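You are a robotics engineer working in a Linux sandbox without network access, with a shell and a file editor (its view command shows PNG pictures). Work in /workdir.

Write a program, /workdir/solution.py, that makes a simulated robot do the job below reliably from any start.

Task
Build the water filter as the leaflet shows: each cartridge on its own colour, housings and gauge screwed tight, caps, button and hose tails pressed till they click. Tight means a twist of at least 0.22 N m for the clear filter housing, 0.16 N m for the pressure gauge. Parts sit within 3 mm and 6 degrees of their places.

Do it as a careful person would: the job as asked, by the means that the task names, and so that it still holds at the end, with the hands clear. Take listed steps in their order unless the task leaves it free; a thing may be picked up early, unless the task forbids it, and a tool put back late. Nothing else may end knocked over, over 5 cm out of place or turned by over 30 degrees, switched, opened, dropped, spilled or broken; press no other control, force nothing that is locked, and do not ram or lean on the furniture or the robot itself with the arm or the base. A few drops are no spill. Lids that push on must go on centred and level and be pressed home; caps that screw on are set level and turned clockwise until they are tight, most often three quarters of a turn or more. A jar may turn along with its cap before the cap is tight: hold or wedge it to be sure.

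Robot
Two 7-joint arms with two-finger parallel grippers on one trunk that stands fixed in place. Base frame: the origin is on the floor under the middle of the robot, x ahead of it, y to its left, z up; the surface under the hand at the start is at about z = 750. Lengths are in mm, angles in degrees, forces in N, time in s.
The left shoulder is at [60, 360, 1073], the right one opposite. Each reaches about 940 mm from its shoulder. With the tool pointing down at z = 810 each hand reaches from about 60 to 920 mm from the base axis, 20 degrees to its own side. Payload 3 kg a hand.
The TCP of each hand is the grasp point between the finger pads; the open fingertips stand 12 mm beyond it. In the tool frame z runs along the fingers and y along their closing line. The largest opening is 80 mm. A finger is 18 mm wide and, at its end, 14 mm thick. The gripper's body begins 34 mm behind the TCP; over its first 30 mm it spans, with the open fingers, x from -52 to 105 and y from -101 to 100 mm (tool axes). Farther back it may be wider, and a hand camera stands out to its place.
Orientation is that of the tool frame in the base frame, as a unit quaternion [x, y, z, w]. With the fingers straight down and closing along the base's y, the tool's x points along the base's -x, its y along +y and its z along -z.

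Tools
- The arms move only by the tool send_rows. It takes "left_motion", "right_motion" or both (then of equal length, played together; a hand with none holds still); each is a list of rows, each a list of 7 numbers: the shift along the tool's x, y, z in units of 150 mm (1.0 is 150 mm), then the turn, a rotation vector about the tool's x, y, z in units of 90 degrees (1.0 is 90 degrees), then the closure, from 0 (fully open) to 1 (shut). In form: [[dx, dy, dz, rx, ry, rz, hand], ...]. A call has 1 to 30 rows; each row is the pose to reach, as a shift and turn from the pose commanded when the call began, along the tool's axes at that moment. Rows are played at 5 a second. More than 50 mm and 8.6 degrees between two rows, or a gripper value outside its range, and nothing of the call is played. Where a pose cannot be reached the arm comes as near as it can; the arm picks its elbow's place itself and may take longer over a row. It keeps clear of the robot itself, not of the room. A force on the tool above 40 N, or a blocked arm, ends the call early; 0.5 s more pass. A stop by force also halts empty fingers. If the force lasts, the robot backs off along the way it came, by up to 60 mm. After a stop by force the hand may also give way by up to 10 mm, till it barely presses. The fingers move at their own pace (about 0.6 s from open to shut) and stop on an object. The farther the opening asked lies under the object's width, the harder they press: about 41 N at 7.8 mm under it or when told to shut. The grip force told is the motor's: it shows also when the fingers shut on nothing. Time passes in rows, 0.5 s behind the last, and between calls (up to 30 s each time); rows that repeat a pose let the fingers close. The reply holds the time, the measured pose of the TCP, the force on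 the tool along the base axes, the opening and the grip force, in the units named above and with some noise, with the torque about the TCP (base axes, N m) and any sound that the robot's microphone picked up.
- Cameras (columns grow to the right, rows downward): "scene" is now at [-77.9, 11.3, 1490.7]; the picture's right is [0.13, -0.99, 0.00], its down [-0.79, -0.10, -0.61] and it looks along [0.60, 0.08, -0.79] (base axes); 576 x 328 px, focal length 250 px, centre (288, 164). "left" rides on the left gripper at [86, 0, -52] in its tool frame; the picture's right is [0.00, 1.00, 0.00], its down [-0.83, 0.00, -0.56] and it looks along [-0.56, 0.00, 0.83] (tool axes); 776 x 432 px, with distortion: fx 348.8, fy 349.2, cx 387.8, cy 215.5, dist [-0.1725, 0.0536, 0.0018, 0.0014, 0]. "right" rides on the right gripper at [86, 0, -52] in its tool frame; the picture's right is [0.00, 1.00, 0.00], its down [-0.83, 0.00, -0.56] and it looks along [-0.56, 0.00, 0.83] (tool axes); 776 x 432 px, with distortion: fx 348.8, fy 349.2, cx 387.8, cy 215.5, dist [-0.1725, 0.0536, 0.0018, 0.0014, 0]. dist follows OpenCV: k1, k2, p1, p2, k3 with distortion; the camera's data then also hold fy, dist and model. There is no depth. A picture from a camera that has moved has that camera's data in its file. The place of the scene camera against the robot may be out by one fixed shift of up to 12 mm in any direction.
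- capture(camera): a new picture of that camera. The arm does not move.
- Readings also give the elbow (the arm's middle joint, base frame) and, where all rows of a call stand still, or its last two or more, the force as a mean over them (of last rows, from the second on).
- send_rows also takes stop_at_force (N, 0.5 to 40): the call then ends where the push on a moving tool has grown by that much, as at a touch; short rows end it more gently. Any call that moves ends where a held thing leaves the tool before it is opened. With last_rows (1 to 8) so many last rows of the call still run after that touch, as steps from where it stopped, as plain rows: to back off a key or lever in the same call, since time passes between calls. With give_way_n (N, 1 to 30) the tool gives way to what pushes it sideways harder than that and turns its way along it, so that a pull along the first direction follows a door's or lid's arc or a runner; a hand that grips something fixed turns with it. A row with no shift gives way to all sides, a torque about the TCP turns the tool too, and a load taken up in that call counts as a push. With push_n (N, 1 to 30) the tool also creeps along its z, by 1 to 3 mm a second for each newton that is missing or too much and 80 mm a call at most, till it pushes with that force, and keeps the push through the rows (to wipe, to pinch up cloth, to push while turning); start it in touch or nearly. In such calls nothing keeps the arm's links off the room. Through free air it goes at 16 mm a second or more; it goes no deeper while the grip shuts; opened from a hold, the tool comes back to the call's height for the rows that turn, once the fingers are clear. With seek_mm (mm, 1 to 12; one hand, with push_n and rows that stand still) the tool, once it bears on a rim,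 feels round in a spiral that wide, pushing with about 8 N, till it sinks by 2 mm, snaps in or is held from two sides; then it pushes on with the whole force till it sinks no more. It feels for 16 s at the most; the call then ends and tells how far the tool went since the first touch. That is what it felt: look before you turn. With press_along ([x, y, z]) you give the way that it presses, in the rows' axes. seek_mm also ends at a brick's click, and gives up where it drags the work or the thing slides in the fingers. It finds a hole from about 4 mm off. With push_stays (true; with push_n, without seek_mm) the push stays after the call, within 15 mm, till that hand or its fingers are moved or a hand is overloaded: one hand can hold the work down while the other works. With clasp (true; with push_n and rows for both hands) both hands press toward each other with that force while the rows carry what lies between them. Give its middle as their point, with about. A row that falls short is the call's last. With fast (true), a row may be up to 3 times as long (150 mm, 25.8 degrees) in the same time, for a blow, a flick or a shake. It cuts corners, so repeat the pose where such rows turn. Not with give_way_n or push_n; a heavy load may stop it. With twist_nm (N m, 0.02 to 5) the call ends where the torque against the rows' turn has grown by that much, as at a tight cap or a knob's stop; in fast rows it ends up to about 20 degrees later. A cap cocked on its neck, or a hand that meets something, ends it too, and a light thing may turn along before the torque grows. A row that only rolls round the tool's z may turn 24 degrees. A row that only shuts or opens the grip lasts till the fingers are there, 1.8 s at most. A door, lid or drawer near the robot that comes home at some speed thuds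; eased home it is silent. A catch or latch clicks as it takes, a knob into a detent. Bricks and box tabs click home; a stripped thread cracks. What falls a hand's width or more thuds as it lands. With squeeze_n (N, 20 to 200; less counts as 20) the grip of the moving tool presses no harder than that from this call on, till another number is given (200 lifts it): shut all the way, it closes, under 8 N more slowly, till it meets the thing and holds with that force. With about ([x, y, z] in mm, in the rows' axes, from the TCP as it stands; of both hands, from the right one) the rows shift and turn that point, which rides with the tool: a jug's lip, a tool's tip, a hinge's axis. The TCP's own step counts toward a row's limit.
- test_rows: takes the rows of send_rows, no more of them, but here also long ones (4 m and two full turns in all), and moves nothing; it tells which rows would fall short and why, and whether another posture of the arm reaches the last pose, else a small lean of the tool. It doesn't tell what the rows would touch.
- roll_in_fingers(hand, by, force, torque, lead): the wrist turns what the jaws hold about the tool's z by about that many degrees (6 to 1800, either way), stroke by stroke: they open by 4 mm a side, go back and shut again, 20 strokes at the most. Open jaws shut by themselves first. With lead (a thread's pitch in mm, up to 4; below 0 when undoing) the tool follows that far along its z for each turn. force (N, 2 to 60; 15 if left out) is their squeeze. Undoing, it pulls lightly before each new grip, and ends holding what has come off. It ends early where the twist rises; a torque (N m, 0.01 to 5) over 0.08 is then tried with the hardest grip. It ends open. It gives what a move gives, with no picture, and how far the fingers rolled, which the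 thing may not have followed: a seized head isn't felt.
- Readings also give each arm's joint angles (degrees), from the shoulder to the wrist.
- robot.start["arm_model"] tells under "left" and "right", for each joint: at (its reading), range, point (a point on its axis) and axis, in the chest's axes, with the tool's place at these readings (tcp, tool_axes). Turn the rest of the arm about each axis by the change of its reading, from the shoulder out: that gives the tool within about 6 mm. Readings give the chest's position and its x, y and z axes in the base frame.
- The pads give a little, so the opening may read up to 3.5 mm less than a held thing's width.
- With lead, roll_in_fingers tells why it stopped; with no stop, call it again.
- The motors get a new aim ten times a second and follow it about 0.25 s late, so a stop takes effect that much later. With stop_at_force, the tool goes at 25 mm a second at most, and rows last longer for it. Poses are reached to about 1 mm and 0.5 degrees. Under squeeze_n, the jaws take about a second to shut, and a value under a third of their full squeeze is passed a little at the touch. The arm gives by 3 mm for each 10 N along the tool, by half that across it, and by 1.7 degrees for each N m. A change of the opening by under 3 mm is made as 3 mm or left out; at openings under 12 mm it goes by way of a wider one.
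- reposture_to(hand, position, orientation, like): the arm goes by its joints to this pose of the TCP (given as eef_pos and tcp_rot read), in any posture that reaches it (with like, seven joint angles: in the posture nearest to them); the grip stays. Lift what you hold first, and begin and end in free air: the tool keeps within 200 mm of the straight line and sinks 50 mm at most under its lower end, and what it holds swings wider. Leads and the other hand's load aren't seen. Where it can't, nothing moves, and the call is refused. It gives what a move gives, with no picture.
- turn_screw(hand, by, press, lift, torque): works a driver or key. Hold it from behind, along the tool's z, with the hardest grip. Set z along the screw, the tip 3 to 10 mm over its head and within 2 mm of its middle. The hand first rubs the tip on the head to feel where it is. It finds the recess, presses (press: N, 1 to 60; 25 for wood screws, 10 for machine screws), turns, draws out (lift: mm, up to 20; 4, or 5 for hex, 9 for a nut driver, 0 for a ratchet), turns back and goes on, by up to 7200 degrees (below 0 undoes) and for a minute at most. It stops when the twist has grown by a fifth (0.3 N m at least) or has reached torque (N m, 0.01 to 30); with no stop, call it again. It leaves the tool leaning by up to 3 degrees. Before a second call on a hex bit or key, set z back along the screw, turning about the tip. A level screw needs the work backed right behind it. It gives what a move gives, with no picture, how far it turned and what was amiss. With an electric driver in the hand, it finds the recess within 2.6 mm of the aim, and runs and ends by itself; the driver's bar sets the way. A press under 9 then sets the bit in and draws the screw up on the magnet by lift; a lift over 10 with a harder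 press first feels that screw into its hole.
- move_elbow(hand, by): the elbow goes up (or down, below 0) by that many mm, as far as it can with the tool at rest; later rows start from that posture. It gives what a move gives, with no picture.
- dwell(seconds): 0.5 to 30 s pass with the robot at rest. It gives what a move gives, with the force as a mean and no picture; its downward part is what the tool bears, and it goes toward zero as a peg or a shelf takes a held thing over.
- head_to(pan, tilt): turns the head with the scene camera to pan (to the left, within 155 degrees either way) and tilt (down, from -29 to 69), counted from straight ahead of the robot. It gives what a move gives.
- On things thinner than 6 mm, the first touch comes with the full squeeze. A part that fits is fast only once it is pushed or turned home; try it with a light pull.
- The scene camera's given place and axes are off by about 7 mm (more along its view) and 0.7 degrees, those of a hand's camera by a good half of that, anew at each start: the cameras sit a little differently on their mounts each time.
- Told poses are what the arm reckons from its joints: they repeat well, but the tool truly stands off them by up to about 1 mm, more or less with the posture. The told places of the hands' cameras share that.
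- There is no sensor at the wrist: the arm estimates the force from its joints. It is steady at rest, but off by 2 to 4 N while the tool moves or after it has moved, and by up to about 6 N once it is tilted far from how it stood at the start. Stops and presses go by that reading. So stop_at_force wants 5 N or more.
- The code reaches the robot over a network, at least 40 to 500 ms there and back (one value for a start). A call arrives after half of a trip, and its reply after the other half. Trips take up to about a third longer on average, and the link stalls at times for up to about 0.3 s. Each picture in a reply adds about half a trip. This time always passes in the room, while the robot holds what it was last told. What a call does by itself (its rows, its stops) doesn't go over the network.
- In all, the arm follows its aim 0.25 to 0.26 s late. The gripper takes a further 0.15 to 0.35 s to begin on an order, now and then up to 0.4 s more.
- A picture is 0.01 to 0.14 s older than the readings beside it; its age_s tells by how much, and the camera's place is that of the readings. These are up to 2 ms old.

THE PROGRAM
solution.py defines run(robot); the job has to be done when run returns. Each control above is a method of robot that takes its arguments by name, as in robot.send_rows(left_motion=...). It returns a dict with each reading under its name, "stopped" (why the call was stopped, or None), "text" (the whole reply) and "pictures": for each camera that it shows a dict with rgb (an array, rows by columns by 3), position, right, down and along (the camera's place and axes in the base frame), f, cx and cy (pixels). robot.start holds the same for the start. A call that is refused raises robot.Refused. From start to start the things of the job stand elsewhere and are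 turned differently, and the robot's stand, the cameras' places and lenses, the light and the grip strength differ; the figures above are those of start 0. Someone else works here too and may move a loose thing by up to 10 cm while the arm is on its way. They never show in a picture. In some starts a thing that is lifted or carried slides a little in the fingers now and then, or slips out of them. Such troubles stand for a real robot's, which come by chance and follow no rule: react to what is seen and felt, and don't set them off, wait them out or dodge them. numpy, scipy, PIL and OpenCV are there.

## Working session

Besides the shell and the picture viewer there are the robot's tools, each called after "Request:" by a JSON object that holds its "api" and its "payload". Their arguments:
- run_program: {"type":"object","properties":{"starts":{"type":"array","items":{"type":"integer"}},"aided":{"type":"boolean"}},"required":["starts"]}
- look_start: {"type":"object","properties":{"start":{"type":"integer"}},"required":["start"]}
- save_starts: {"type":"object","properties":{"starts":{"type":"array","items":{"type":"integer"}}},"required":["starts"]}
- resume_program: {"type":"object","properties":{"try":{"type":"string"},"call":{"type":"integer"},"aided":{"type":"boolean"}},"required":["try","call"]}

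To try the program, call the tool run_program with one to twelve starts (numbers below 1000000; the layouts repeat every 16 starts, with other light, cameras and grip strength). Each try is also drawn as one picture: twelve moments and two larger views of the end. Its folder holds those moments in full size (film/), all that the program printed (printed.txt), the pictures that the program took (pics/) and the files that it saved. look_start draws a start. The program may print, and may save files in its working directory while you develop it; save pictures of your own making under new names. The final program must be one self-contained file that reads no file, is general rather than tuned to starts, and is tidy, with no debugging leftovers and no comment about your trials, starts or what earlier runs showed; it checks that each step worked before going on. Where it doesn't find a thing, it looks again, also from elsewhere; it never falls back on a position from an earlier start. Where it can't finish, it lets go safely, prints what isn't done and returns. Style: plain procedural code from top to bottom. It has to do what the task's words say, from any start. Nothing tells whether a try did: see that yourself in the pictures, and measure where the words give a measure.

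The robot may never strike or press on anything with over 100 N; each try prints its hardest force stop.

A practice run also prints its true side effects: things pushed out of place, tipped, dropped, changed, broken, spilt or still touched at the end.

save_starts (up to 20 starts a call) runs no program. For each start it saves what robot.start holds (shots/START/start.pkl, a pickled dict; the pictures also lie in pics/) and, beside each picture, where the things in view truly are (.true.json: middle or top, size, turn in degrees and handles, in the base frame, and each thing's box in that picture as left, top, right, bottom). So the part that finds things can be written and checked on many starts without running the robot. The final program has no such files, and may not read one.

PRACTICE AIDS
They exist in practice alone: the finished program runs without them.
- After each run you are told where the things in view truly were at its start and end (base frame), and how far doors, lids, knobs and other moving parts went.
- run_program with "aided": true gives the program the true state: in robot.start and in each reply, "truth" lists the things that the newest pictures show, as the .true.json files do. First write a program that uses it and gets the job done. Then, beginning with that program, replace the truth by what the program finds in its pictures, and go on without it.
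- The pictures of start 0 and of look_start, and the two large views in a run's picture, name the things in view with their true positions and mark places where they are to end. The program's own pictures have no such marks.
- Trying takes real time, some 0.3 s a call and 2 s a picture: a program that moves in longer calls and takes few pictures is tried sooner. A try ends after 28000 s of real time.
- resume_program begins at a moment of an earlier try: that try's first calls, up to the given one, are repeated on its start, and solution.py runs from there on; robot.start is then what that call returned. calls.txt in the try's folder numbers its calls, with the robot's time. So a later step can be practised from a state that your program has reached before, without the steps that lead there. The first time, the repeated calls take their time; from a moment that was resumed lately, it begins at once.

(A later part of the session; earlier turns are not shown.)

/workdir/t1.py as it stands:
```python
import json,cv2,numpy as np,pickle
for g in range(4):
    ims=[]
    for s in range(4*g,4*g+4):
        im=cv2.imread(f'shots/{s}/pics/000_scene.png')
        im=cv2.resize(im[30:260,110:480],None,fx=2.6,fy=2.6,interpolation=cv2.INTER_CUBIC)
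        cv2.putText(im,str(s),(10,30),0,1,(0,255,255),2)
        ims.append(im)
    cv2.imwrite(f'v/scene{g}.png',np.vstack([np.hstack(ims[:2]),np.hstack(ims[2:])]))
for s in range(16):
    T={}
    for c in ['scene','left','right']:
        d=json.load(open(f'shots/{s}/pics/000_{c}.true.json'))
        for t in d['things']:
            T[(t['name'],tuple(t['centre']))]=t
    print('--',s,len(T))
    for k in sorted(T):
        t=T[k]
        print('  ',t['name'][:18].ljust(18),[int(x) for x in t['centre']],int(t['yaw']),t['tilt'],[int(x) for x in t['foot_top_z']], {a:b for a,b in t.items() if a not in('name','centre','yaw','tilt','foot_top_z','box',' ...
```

View /workdir/v/scene1.png

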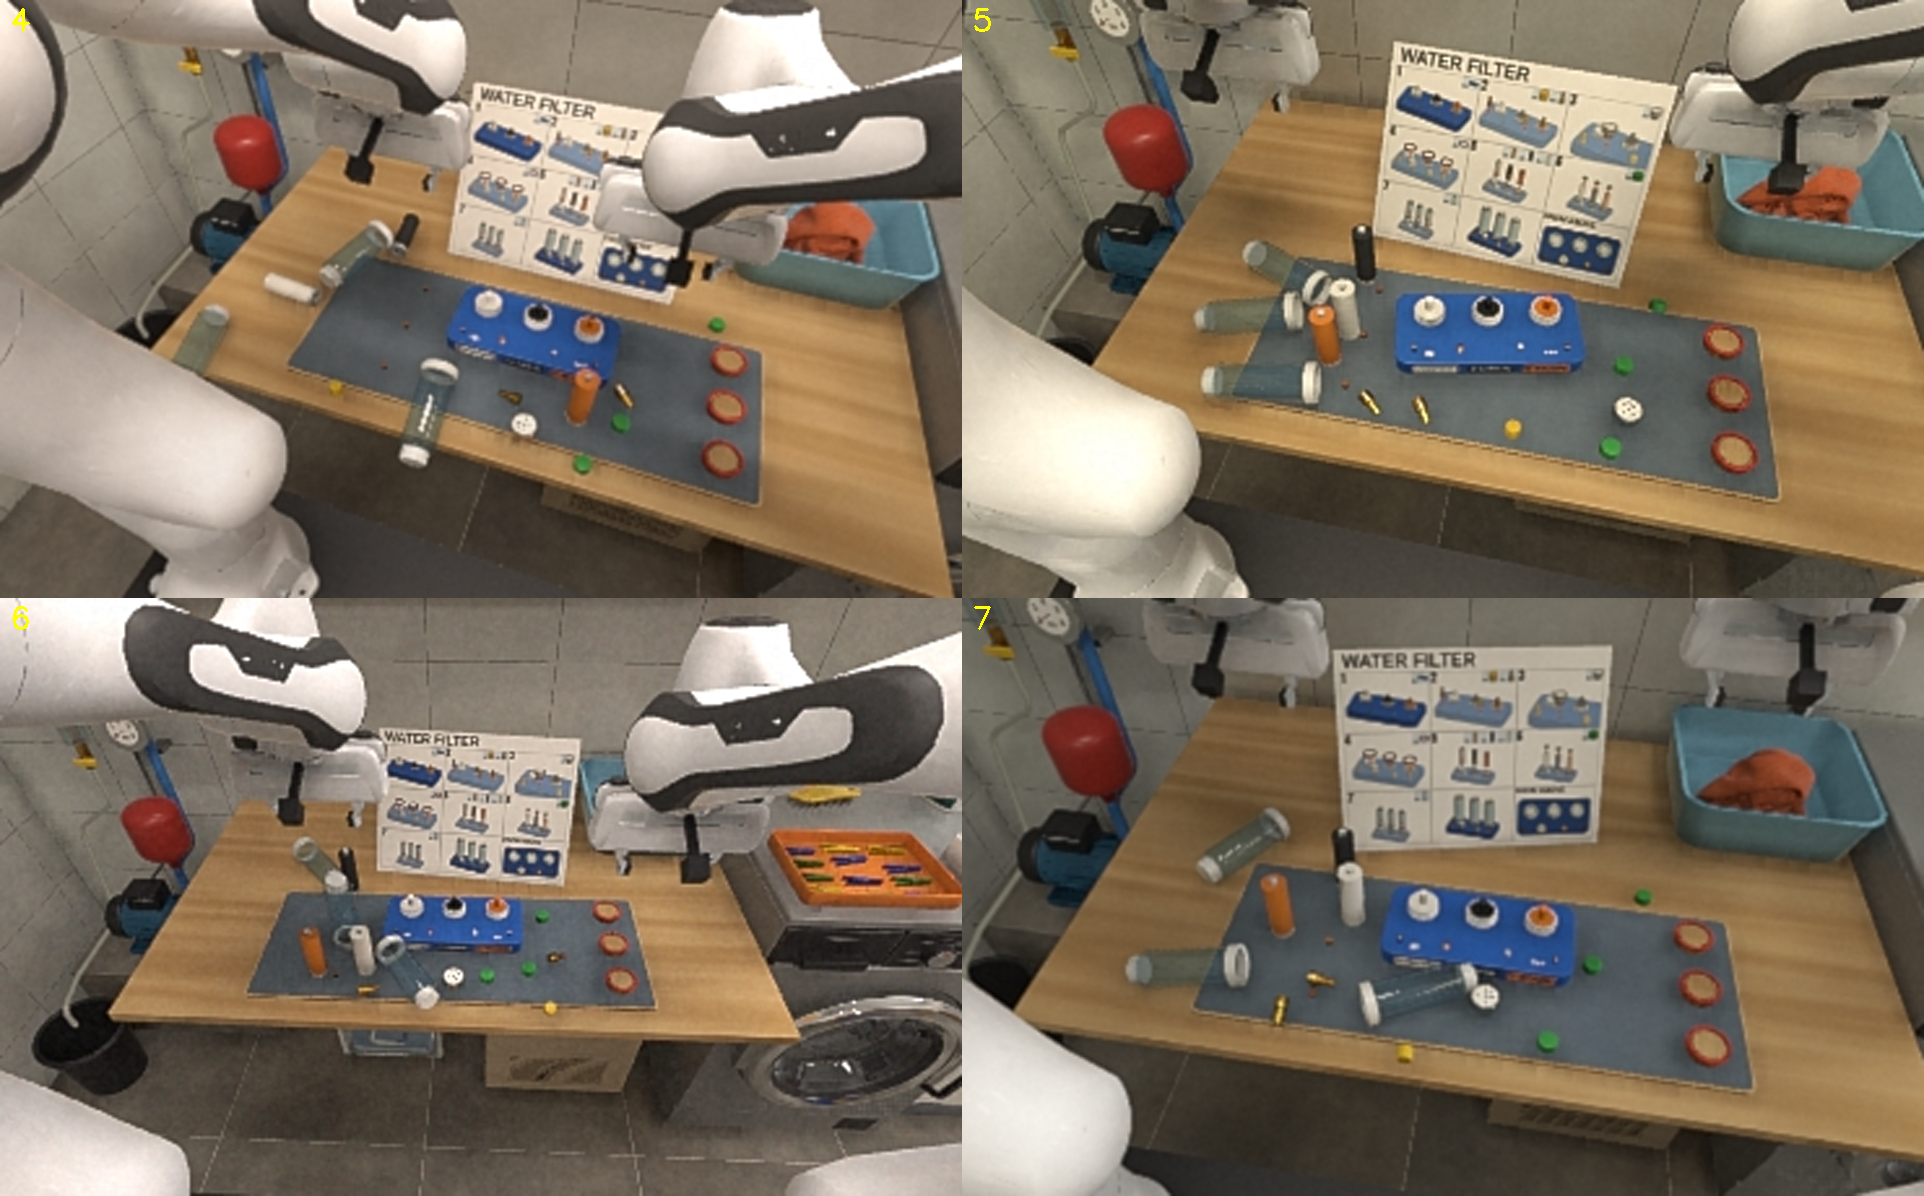

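View /workdir/v/scene2.png

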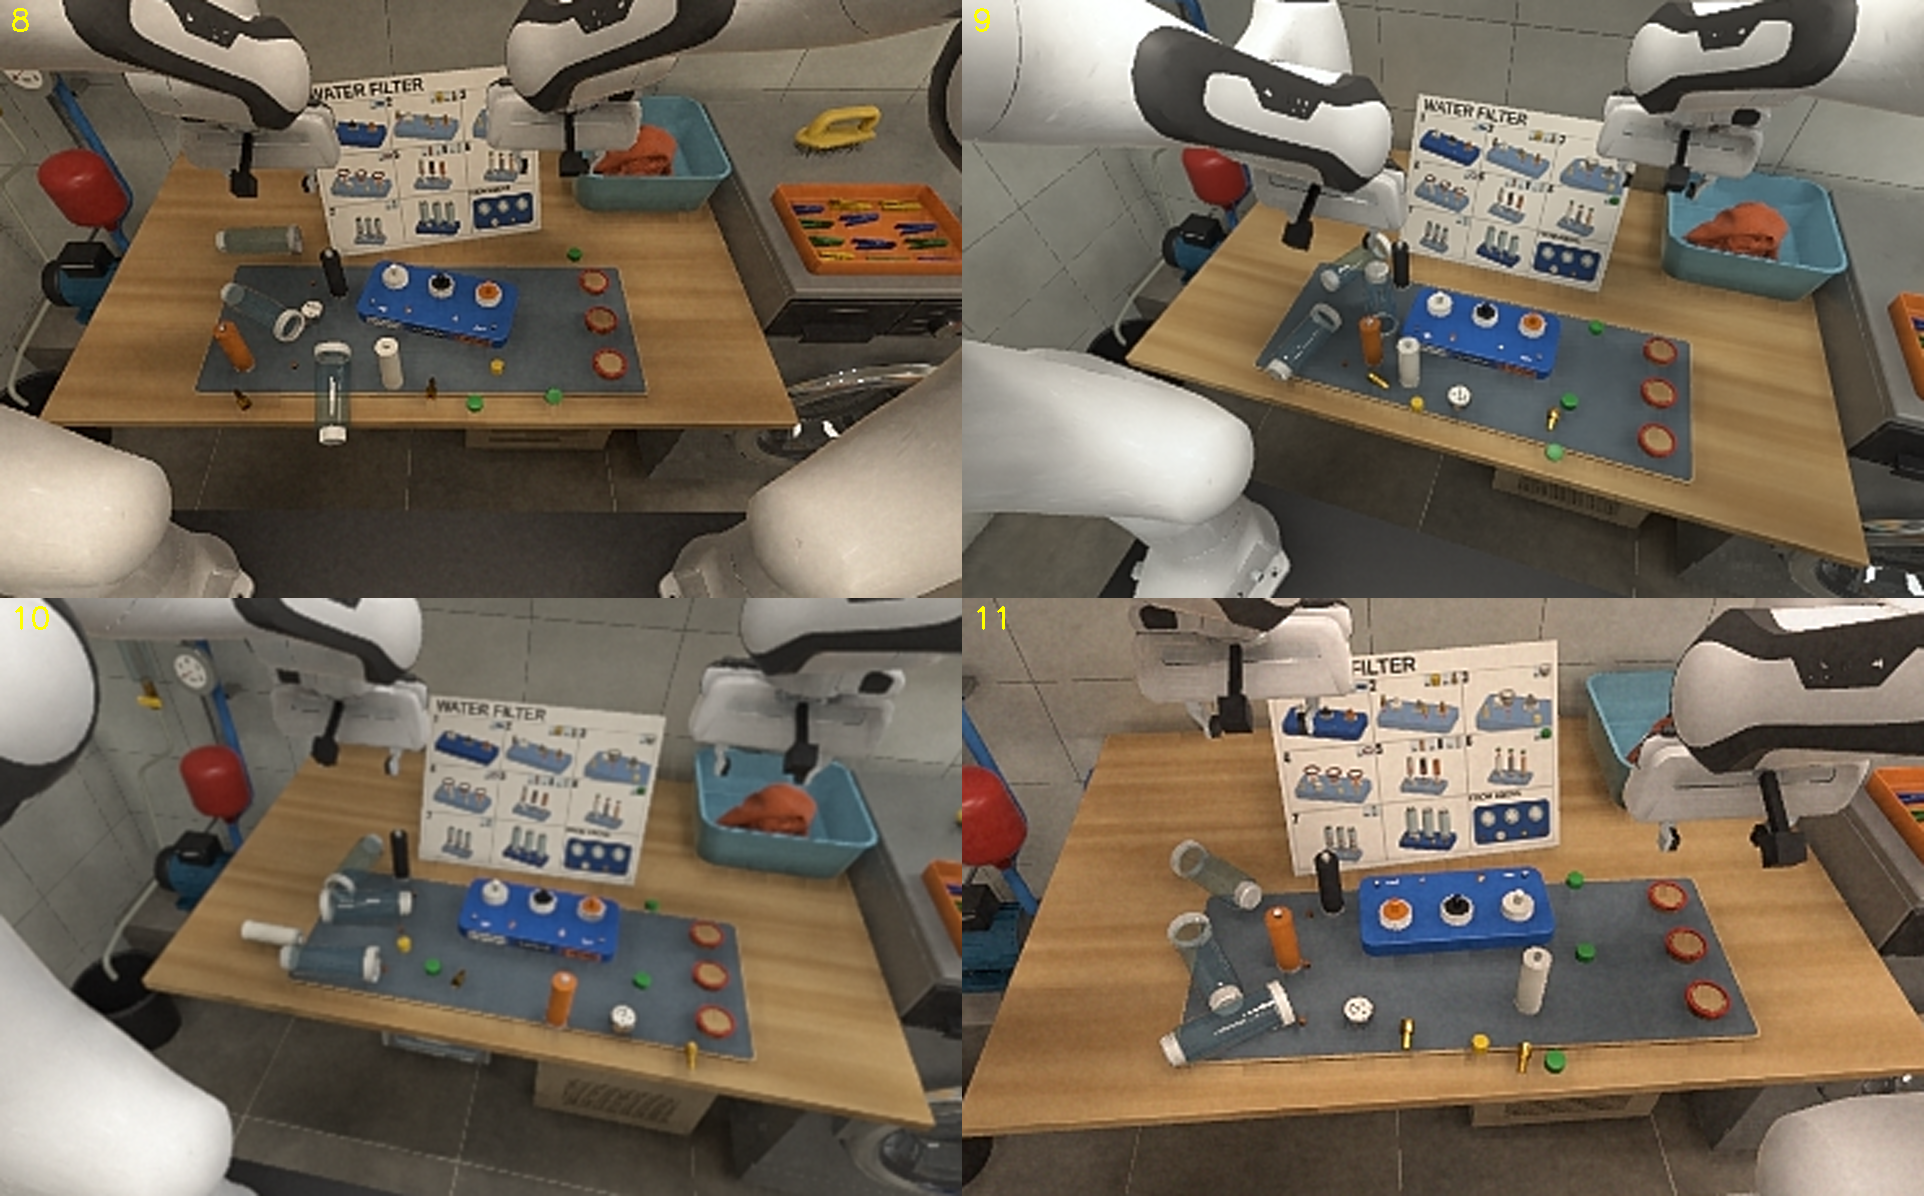

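View /workdir/v/scene3.png

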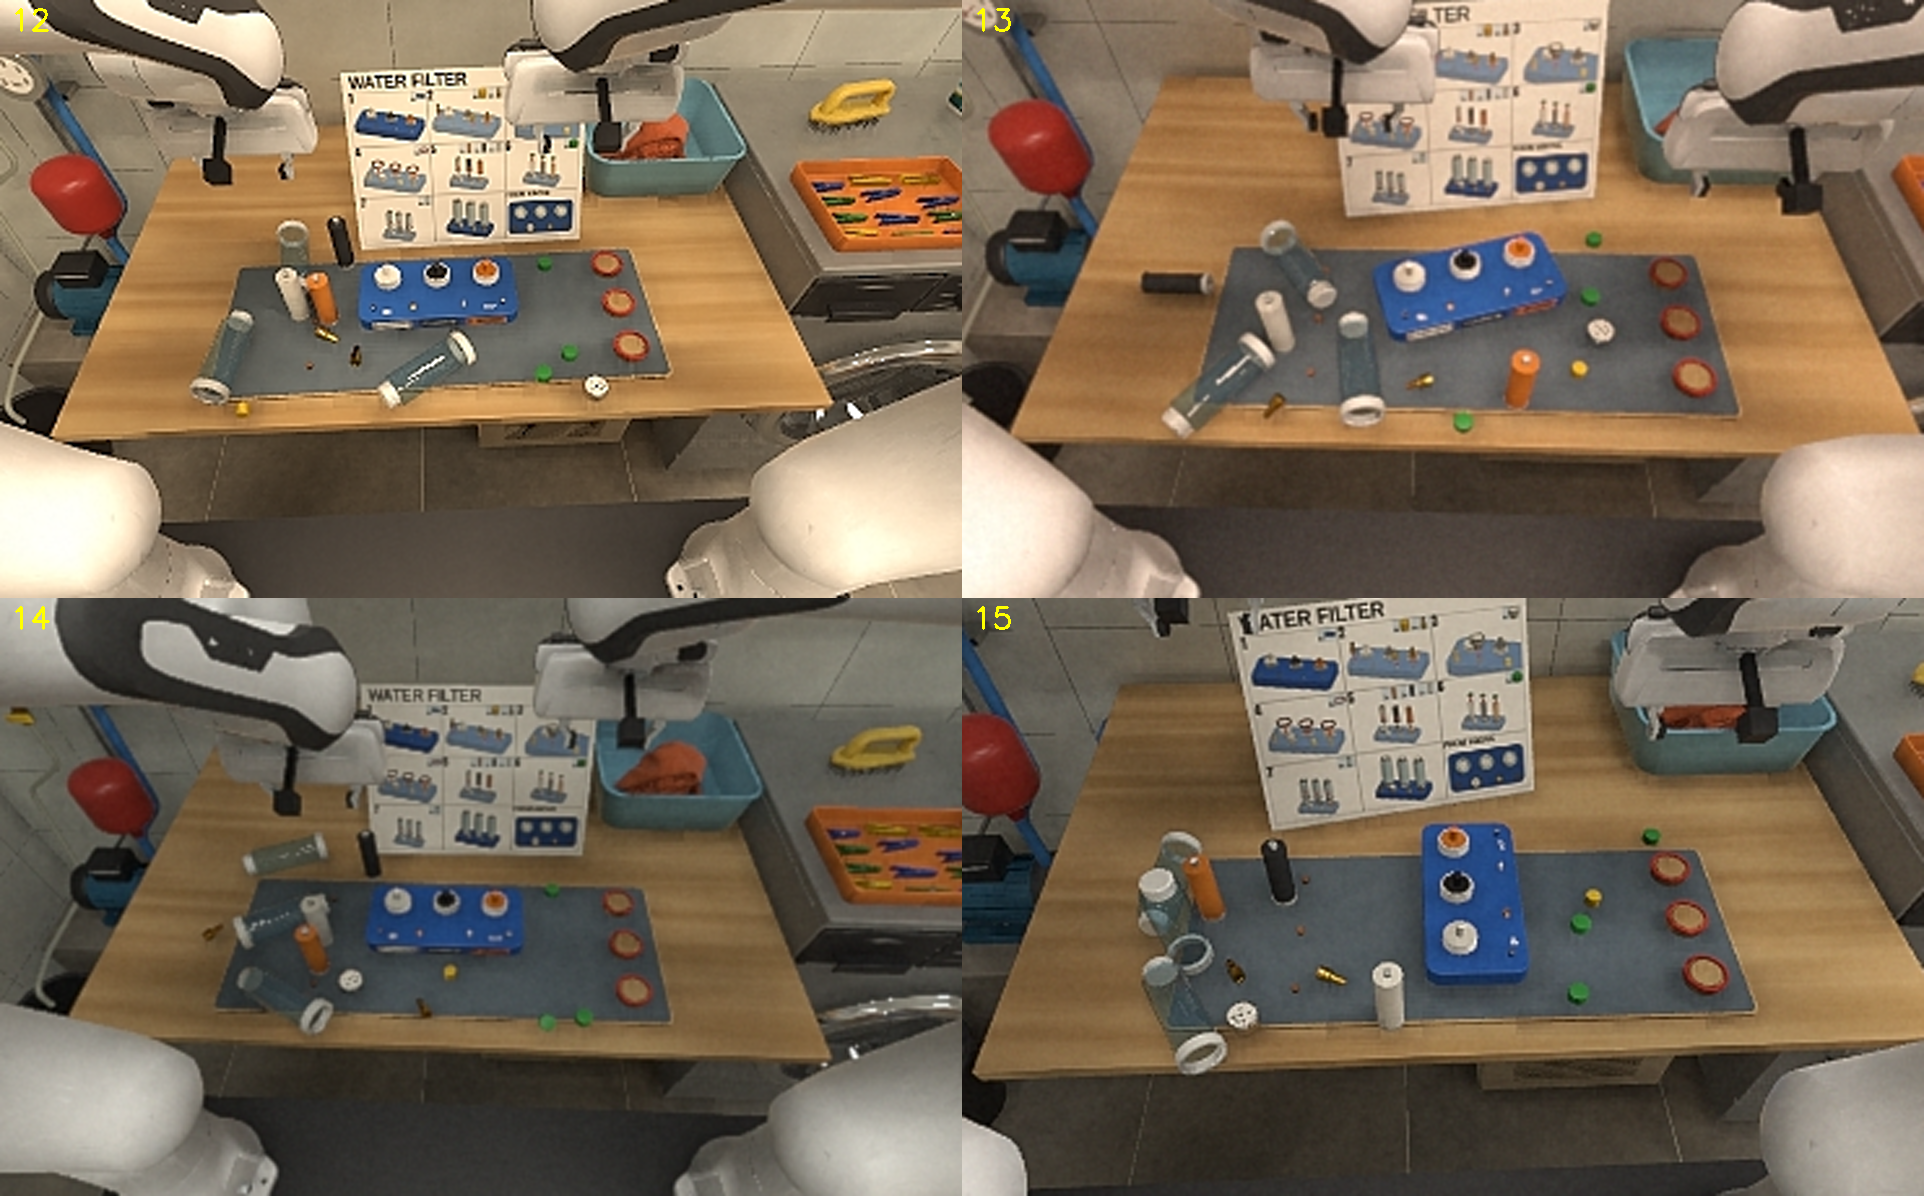

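```bash
cd /workdir; cat > solution.py <<'E'
import numpy as np, time, os, sys
from scipy.spatial.transform import Rotation as Rot
S={}
def pose(h):
    r=S['r']; return np.array(r[h+'_eef_pos'],float), Rot.from_quat(r[h+'_tcp_rot']).as_matrix()
def call(name,**k):
    t=time.time()
    r=getattr(S['robot'],name)(**k)
    if 'left_eef_pos' in r: S['r']=r
    print(name,'%.1fs'%(time.time()-t),'clock',r.get('clock'),r['stopped'],list(r['pictures']))
    return r
def move(h,p,R,g=0,**k):
    p0,R0=pose(h)
    d=R0.T@(np.array(p)-p0); w=Rot.from_matrix(R0.T@R).as_rotvec(degrees=True)
    n=int(max(np.linalg.norm(d)/40,np.linalg.norm(w)/8))+1
    rows=[list(d*i/n/150)+list(w*i/n/90)+[g] for i in range(1,n+1)]
    r=call('send_rows',**{h+'_motion':rows},**k)
    p1,R1=pose(h)
    print('  err',np.round(p1-p,1),np.round(Rot.from_matrix(R1@R.T).as_rotvec(degrees=True),2),r[h+'_joint angles'],r[h+'_force'])
    return r
D=np.diag([-1.,1,-1])
def rz(a): return Rot.from_euler('z',a,degrees=True).as_matrix()
def ry(a): return Rot.from_euler('y',a,degrees=True).as_matrix()
CAM=np.array([86,0,-52.]); AL=np.array([-.56,0,.83])
def look(h,t,R,d):
    move(h,np.array(t)-R@(CAM+AL*d),R)
    return call('capture',camera=h)
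def run(robot):
    S['robot']=robot; S['r']=robot.start
    print(os.getcwd(),os.listdir('.'),os.path.exists('/workdir/t1.py'))
    print(len(robot.start['truth']), robot.start['truth'][:2])
    r=move('right',[450,-300,1100],D)
    print(r['text']); print(r.keys())
    r=look('left',[740,60,900],ry(-25)@D,300)
    print(r['text']); print(r.get('truth'))
    look('left',[735,130,930],ry(-25)@D,190)
    look('left',[735,0,930],ry(-25)@D,190)
    look('left',[700,130,840],ry(-15)@D,190)
    look('left',[700,0,840],ry(-15)@D,190)
    move('left',[560,43,1000],D)
    look('left',[564,43,790],ry(25)@D,240)
    look('left',[564,43,790],D,200)
    move('left',[450,100,1000],D)
    look('left',[374,119,784],ry(25)@D,230)
    move('left',[450,350,1100],D)
    look('right',[434,-84,766],ry(20)@D,150)
    look('right',[398,-250,766],D,150)
    look('right',[337,-332,766],D,150)
    call('capture',camera='scene')
E
```

```text
(no output)
```

Request:
{"api": "run_program", "payload": {"starts": [0], "aided": true}}

```text
start 0: the program ran to its end; ended at 30 s after 27 calls; force stops 0; side effects: none; picture: runs/003_start0/film.png
truly, at the start (base frame, mm): blue filter base middle [564.0, 43.0, 790.0], turned 95.0 degrees; red sealing ring middle [398.0, -250.0, 772.0], turned -90.0 degrees; white sediment cartridge middle [423.0, 427.0, 810.0], turned 132.0 degrees; red sealing ring middle [490.0, -250.0, 772.0], turned -90.0 degrees; black carbon cartridge middle [601.0, 307.0, 810.0], turned -173.0 degrees; red sealing ring middle [582.0, -250.0, 772.0], turned -90.0 degrees; orange resin cartridge middle [418.0, 19.0, 810.0], turned 58.0 degrees; brass hose tail middle [434.0, -84.0, 766.0], turned -46.0 degrees; brass hose tail middle [333.0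, -34.0, 761.0], turned -178.0 degrees; yellow air vent button middle [386.0, 319.0, 766.0], turned 132.0 degrees; pressure gauge middle [337.0, -332.0, 766.0], turned 172.0 degrees; green end cap middle [493.0, -142.0, 764.0], turned -58.0 degrees; green end cap middle [367.0, -102.0, 764.0], turned 37.0 degrees; green end cap middle [663.0, -138.0, 757.0], turned 153.0 degrees; clear filter housing middle [354.0, 384.0, 784.0], turned -15.0 degrees; clear filter housing middle [374.0, 119.0, 784.0], turned -124.0 degrees
truly, at the end (base frame, mm): blue filter base middle [564.0, 43.0, 790.0], turned 95.0 degrees; red sealing ring middle [398.0, -250.0, 772.0], turned -90.0 degrees; white sediment cartridge middle [423.0, 427.0, 810.0], turned 132.0 degrees; red sealing ring middle [490.0, -250.0, 772.0], turned -90.0 degrees; black carbon cartridge middle [601.0, 307.0, 810.0], turned -173.0 degrees; red sealing ring middle [582.0, -250.0, 772.0], turned -90.0 degrees; orange resin cartridge middle [418.0, 19.0, 810.0], turned 58.0 degrees; brass hose tail middle [434.0, -84.0, 766.0], turned -46.0 degrees; brass hose tail middle [333.0, -34.0, 761.0], turned -178.0 degrees; yellow air vent button middle [386.0, 319.0, 766.0], turned 132.0 degrees; pressure gauge middle [337.0, -332.0, 766.0], turned 172.0 degrees; green end cap middle [493.0, -142.0, 764.0], turned -58.0 degrees; green end cap middle [367.0, -102.0, 764.0], turned 37.0 degrees; green end cap middle [663.0, -138.0, 757.0], turned 153.0 degrees; clear filter housing middle [354.0, 384.0, 784.0], turned -15.0 degrees; clear filter housing middle [374.0, 119.0, 784.0], turned -124.0 degrees
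{'name': 'clear filter housing', 'centre': [354.0, 384.0, 784.0], 'size': [54.0, 54.0, 152.0], 'yaw': -15.0, 'tilt': 90, 'foot_top_z': [752.0, 816.0]}, {'name': 'clear filter housing', 'centre': [374.0, 119.0, 784.0], 'size': [54.0, 54.0, 152.0], 'yaw': -124.0, 'tilt': 90, 'foot_top_z': [746.0, 823.0]}]
send_rows 0.9s clock 6.6 None []
  err [-1.3 -1.5  0.9] [ 0.11 -0.18  0.02] [11.8, 12.6, 9.7, 118.2, -24.1, 27.8, 40.1] [2.8, -0.3, 0.0]
capture 1.4s clock None None ['left']
send_rows 1.0s clock 8.9 None []
  err [ 0.9  1.6 -1.2] [ 0.11 -0.18  0.02] [22.3, 22.5, 10.6, 103.1, -29.4, 36.5, 52.3] [1.3, -1.7, -0.3]
capture 1.3s clock None None ['left']
send_rows 0.7s clock 10.5 None []
  err [-0.6 -0.7  0.1] [0.   0.05 0.  ] [9.9, 19.5, 12.0, 118.1, -18.7, 30.0, 35.9] [1.0, -0.8, 1.8]
capture 1.2s clock None None ['left']
send_rows 0.8s clock 12.2 None []
  err [ 0.3  1.2 -0.2] [0.21 0.07 0.14] [21.4, 28.7, 11.9, 102.9, -22.4, 38.2, 47.7] [0.2, -1.0, 0.2]
capture 1.3s clock None None ['left']
send_rows 0.8s clock 13.9 None []
  err [0.8 1.1 0.9] [-0.11  0.23 -0.34] [14.2, 12.3, 18.9, 114.0, -4.7, 54.4, 35.1] [3.0, 0.5, 0.1]
send_rows 0.7s clock 15.3 None []
  err [-0.2 -0.9  0.6] [-0.14 -0.4  -0.09] [12.6, 32.8, 18.7, 90.6, 2.2, 79.4, 29.5] [1.1, 1.4, -1.1]
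capture 1.4s clock None None ['left']
send_rows 1.0s clock 17.6 None []
  err [ 0.  -1.1 -0.4] [-0.11  0.34  0.23] [17.1, 18.5, 16.7, 121.6, -7.5, 41.2, 38.9] [1.1, 0.5, 1.5]
capture 1.4s clock None None ['left']
send_rows 0.7s clock 19.1 None []
  err [ 0.1 -0.2 -0.4] [-0.11 -0.23  0.23] [15.3, -8.6, 18.3, 139.4, 3.5, 48.6, 31.3] [1.9, 0.0, -0.6]
send_rows 0.7s clock 20.6 None []
  err [-0.4  0.6  0.5] [ 0.26  0.18 -0.41] [14.9, 1.7, 16.1, 137.4, 13.3, 63.7, 22.4] [2.5, -0.1, -0.7]
capture 1.3s clock None None ['left']
send_rows 1.1s clock 22.9 None []
  err [-0.9  0.9 -0.1] [ 0.   -0.11 -0.11] [0.0, -29.4, 1.2, 143.5, 0.7, 65.7, 0.7] [1.4, 1.6, -0.2]
send_rows 1.5s clock 25.3 None []
  err [ 0.6  0.2 -0. ] [-0.31  0.04 -0.41] [16.8, 21.9, 14.8, 127.0, 6.2, 49.3, 27.1] [-0.1, 0.1, 1.1]
capture 1.3s clock None None ['right']
send_rows 1.0s clock 27.8 None []
  err [ 1.4 -0.5 -0.5] [0.46 0.   0.34] [9.5, -0.2, 8.5, 163.6, 1.9, 16.4, 15.8] [0.9, 0.8, 0.5]
capture 1.4s clock None None ['right']
send_rows 1.0s clock 29.9 None []
  err [-0.5  0.   0. ] [ 0.23 -0.11 -0.11] [-44.0, -18.5, 66.5, 173.7, 52.3, 21.7, -28.7] [0.5, -0.7, 1.0]
capture 1.3s clock None None ['right']
capture 0.7s clock None None ['scene']
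```

```bash
cd /workdir; ls runs/003_start0 runs/003_start0/pics runs/003_start0/film; head -c 3500 runs/003_start0/printed.txt; cat runs/003_start0/calls.txt | head -8 | cut -c1-200
cat > mont.py <<'E'
import sys,cv2,numpy as np
# mont.py out cols scale rot files...
out,cols,sc,rot=sys.argv[1],int(sys.argv[2]),float(sys.argv[3]),int(sys.argv[4])
ims=[]
for f in sys.argv[5:]:
    im=cv2.imread(f)
    if rot: im=im[::-1,::-1].copy()
    im=cv2.resize(im,None,fx=sc,fy=sc,interpolation=cv2.INTER_CUBIC if sc>1 else cv2.INTER_AREA)
    cv2.putText(im,f.split('/')[-1],(5,15),0,.5,(0,255,255),1)
    ims.append(im)
H=max(i.shape[0] for i in ims);W=max(i.shape[1] for i in ims)
ims=[cv2.copyMakeBorder(i,0,H-i.shape[0],0,W-i.shape[1],0) for i in ims]
while len(ims)%cols: ims.append(np.zeros_like(ims[0]))
cv2.imwrite(out,np.vstack([np.hstack(ims[i:i+cols]) for i in range(0,len(ims),cols)]))
E
```

```text
runs/003_start0:
calls.txt
film
film.png
pics
printed.txt
solution.py

runs/003_start0/film:
00_0s.png
01_7s.png
02_7s.png
03_12s.png
04_18s.png
05_18s.png
06_23s.png
07_23s.png
08_28s.png
09_30s.png
10_30s.png
11_30s.png

runs/003_start0/pics:
000_left.json
000_left.png
000_right.json
000_right.png
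000_scene.json
000_scene.png
003_left.json
003_left.png
006_left.json
006_left.png
008_left.json
008_left.png
010_left.json
010_left.png
013_left.json
013_left.png
016_left.json
016_left.png
019_left.json
019_left.png
022_left.json
022_left.png
026_right.json
026_right.png
028_right.json
028_right.png
031_right.json
031_right.png
032_scene.json
032_scene.png
/workdir/runs/003_start0 ['.link', 'solution.py', 'printed.txt', 'pics'] True
16 [{'name': 'blue filter base', 'centre': [564.0, 43.0, 790.0], 'size': [270.0, 132.0, 66.0], 'yaw': 95.0, 'tilt': 0, 'foot_top_z': [757.0, 823.0]}, {'name': 'red sealing ring', 'centre': [398.0, -250.0, 772.0], 'size': [56.0, 56.0, 5.0], 'yaw': -90.0, 'tilt': 0, 'foot_top_z': [769.0, 774.0]}]
send_rows 0.9s clock 2.0 None []
  err [-0.3 -0.4 -0.2] [ 0.   -0.11  0.11] [5.7, -28.5, 2.7, 142.8, 1.4, 65.5, 7.4] [0.0, -1.1, 0.7]
clock: 2.0
left_eef_pos: [625.3, 273.7, 1083.2]
left_tcp_rot: [0.0, 1.0, 0.001, -0.001]
left_force: [1.5, 0.1, -0.4]
left_ft_torque: [-0.06, 0.27, -0.18]
left_opening: 80.1
left_grasp_force: 0.0
left_joint angles: [5.6, 3.7, 3.2, 112.1, -0.3, 64.3, 8.9]
left_elbow: [161.8, 345.0, 1382.9]
right_eef_pos: [449.7, -300.4, 1099.8]
right_tcp_rot: [-0.001, 1.0, 0.0, 0.001]
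right_force: [0.0, -1.1, 0.7]
right_ft_torque: [0.2, -0.21, 0.15]
right_opening: 80.1
right_grasp_force: 0.1
right_joint angles: [5.7, -28.5, 2.7, 142.8, 1.4, 65.5, 7.4]
right_elbow: [-17.9, -363.8, 1389.9]
right joints allow a turn about the tool's z of: [160.0, -270.0]
chest position: [-0.1, 0.2, 1073.2]
chest axes: [[1.0, -0.0002, 0.0002], [0.0002, 1.0, 0.0], [-0.0002, 0.0, 1.0]]
head pan, tilt: [7.5, 52.5]
dict_keys(['stopped', 'text', 'clock', 'left_eef_pos', 'left_tcp_rot', 'left_force', 'left_ft_torque', 'left_opening', 'left_grasp_force', 'left_joint angles', 'left_elbow', 'right_eef_pos', 'right_tcp_rot', 'right_force', 'right_ft_torque', 'right_opening', 'right_grasp_force', 'right_joint angles', 'right_elbow', "right joints allow a turn about the tool's z of", 'chest position', 'chest axes', 'head pan, tilt', 'truth', 'pictures'])
send_rows 1.1s clock 4.5 None []
  err [1.  0.7 0.1] [-0.36  0.18  0.04] [17.4, 3.0, 13.7, 125.9, -24.9, 31.9, 50.1] [1.7, 0.2, 0.9]
capture 1.6s clock None None ['left']
taken
[{'name': 'blue filter base', 'centre': [564.0, 43.0, 790.0], 'size': [270.0, 132.0, 66.0], 'yaw': 95.0, 'tilt': 0, 'foot_top_z': [757.0, 823.0]}, {'name': 'red sealing ring', 'centre': [398.0, -250.0, 772.0], 'size': [56.0, 56.0, 5.0], 'yaw': -90.0, 'tilt': 0, 'foot_top_z': [769.0, 774.0]}, {'name': 'white sediment cartridge', 'centre': [423.0, 427.0, 810.0], 'size': [33.0, 33.0, 106.0], 'yaw': 132.0, 'tilt': 0, 'foot_top_z': [757.0, 863.0]}, {'name': 'red sealing ring', 'centre': [490.0, -250.0, 772.0], 'size': [56.0, 56.0, 5.0], 'yaw': -90.0, 'tilt': 0, 'foot_top_z': [769.0, 774.0]}, {'name': 'black carbon cartridge', 'centre': [601.0, 307.0, 810.0], 'size': [33.0, 33.0, 106.0], 'yaw': -173.0, 'tilt': 0, 'foot_top_z': [757.0, 863.0]}, {'name': 'red sealing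 ring', 'centre': [582.0, -250.0, 772.0], 'size': [56.0, 56.0, 5.0], 'yaw': -90.0, 'tilt': 0, 'foot_top_z': [769.0, 774.0]}, {'name': 'orange resin cartridge', 'centre': [418.0, 19.0, 810.0], 'size': [33.0, 33.0, 106.0], 'yaw': 58.0, 'tilt': 0, 'foot_top_z': [757.0, 863.0]}, {'name': 'brass hose tail', 'centre': [434.0, -84.0, 766.0], 'size': [18.0, 18.0, 36.0], 'yaw': -46.0, 'tilt': 100, 'foot_top_z': [752.0, 779.0]}, {'name': 'brass hose tail', 'centre': [333.0, -34.0, 761.0], 'size': [18.0, 18.0, 36.0], 'yaw': -178.0, 'tilt': 83, 'foot_top_z': [750.0, 773.0]}, {'name': 'yellow air vent button', 'centre': [386.0, 319.0, 766.0], 'size': [20.0, 20.0, 17.0], 'yaw': 132.0, 'tilt': 0, 'foot_top_z': [757.0, 774.0]}, {'name': 'pressure gauge', 'centre': [337.0, -332.0, 766.0], 'size': [38.0, 38.0, 29.0], 'yaw': 172.01 2.0 s send_rows
2 4.5 s send_rows
3 4.6 s capture
4 6.6 s send_rows
5 6.7 s capture
6 8.9 s send_rows
7 9.0 s capture
8 10.5 s send_rows
```

```bash
cd /workdir; P=runs/003_start0/pics; python3 mont.py v/a.png 2 1.25 1 $P/006_left.png $P/008_left.png $P/010_left.png $P/013_left.png;  python3 mont.py v/b.png 2 1.25 1 $P/016_left.png $P/019_left.png $P/022_left.png $P/026_right.png $P/028_right.png $P/031_right.png
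```

```text
(no output)
```

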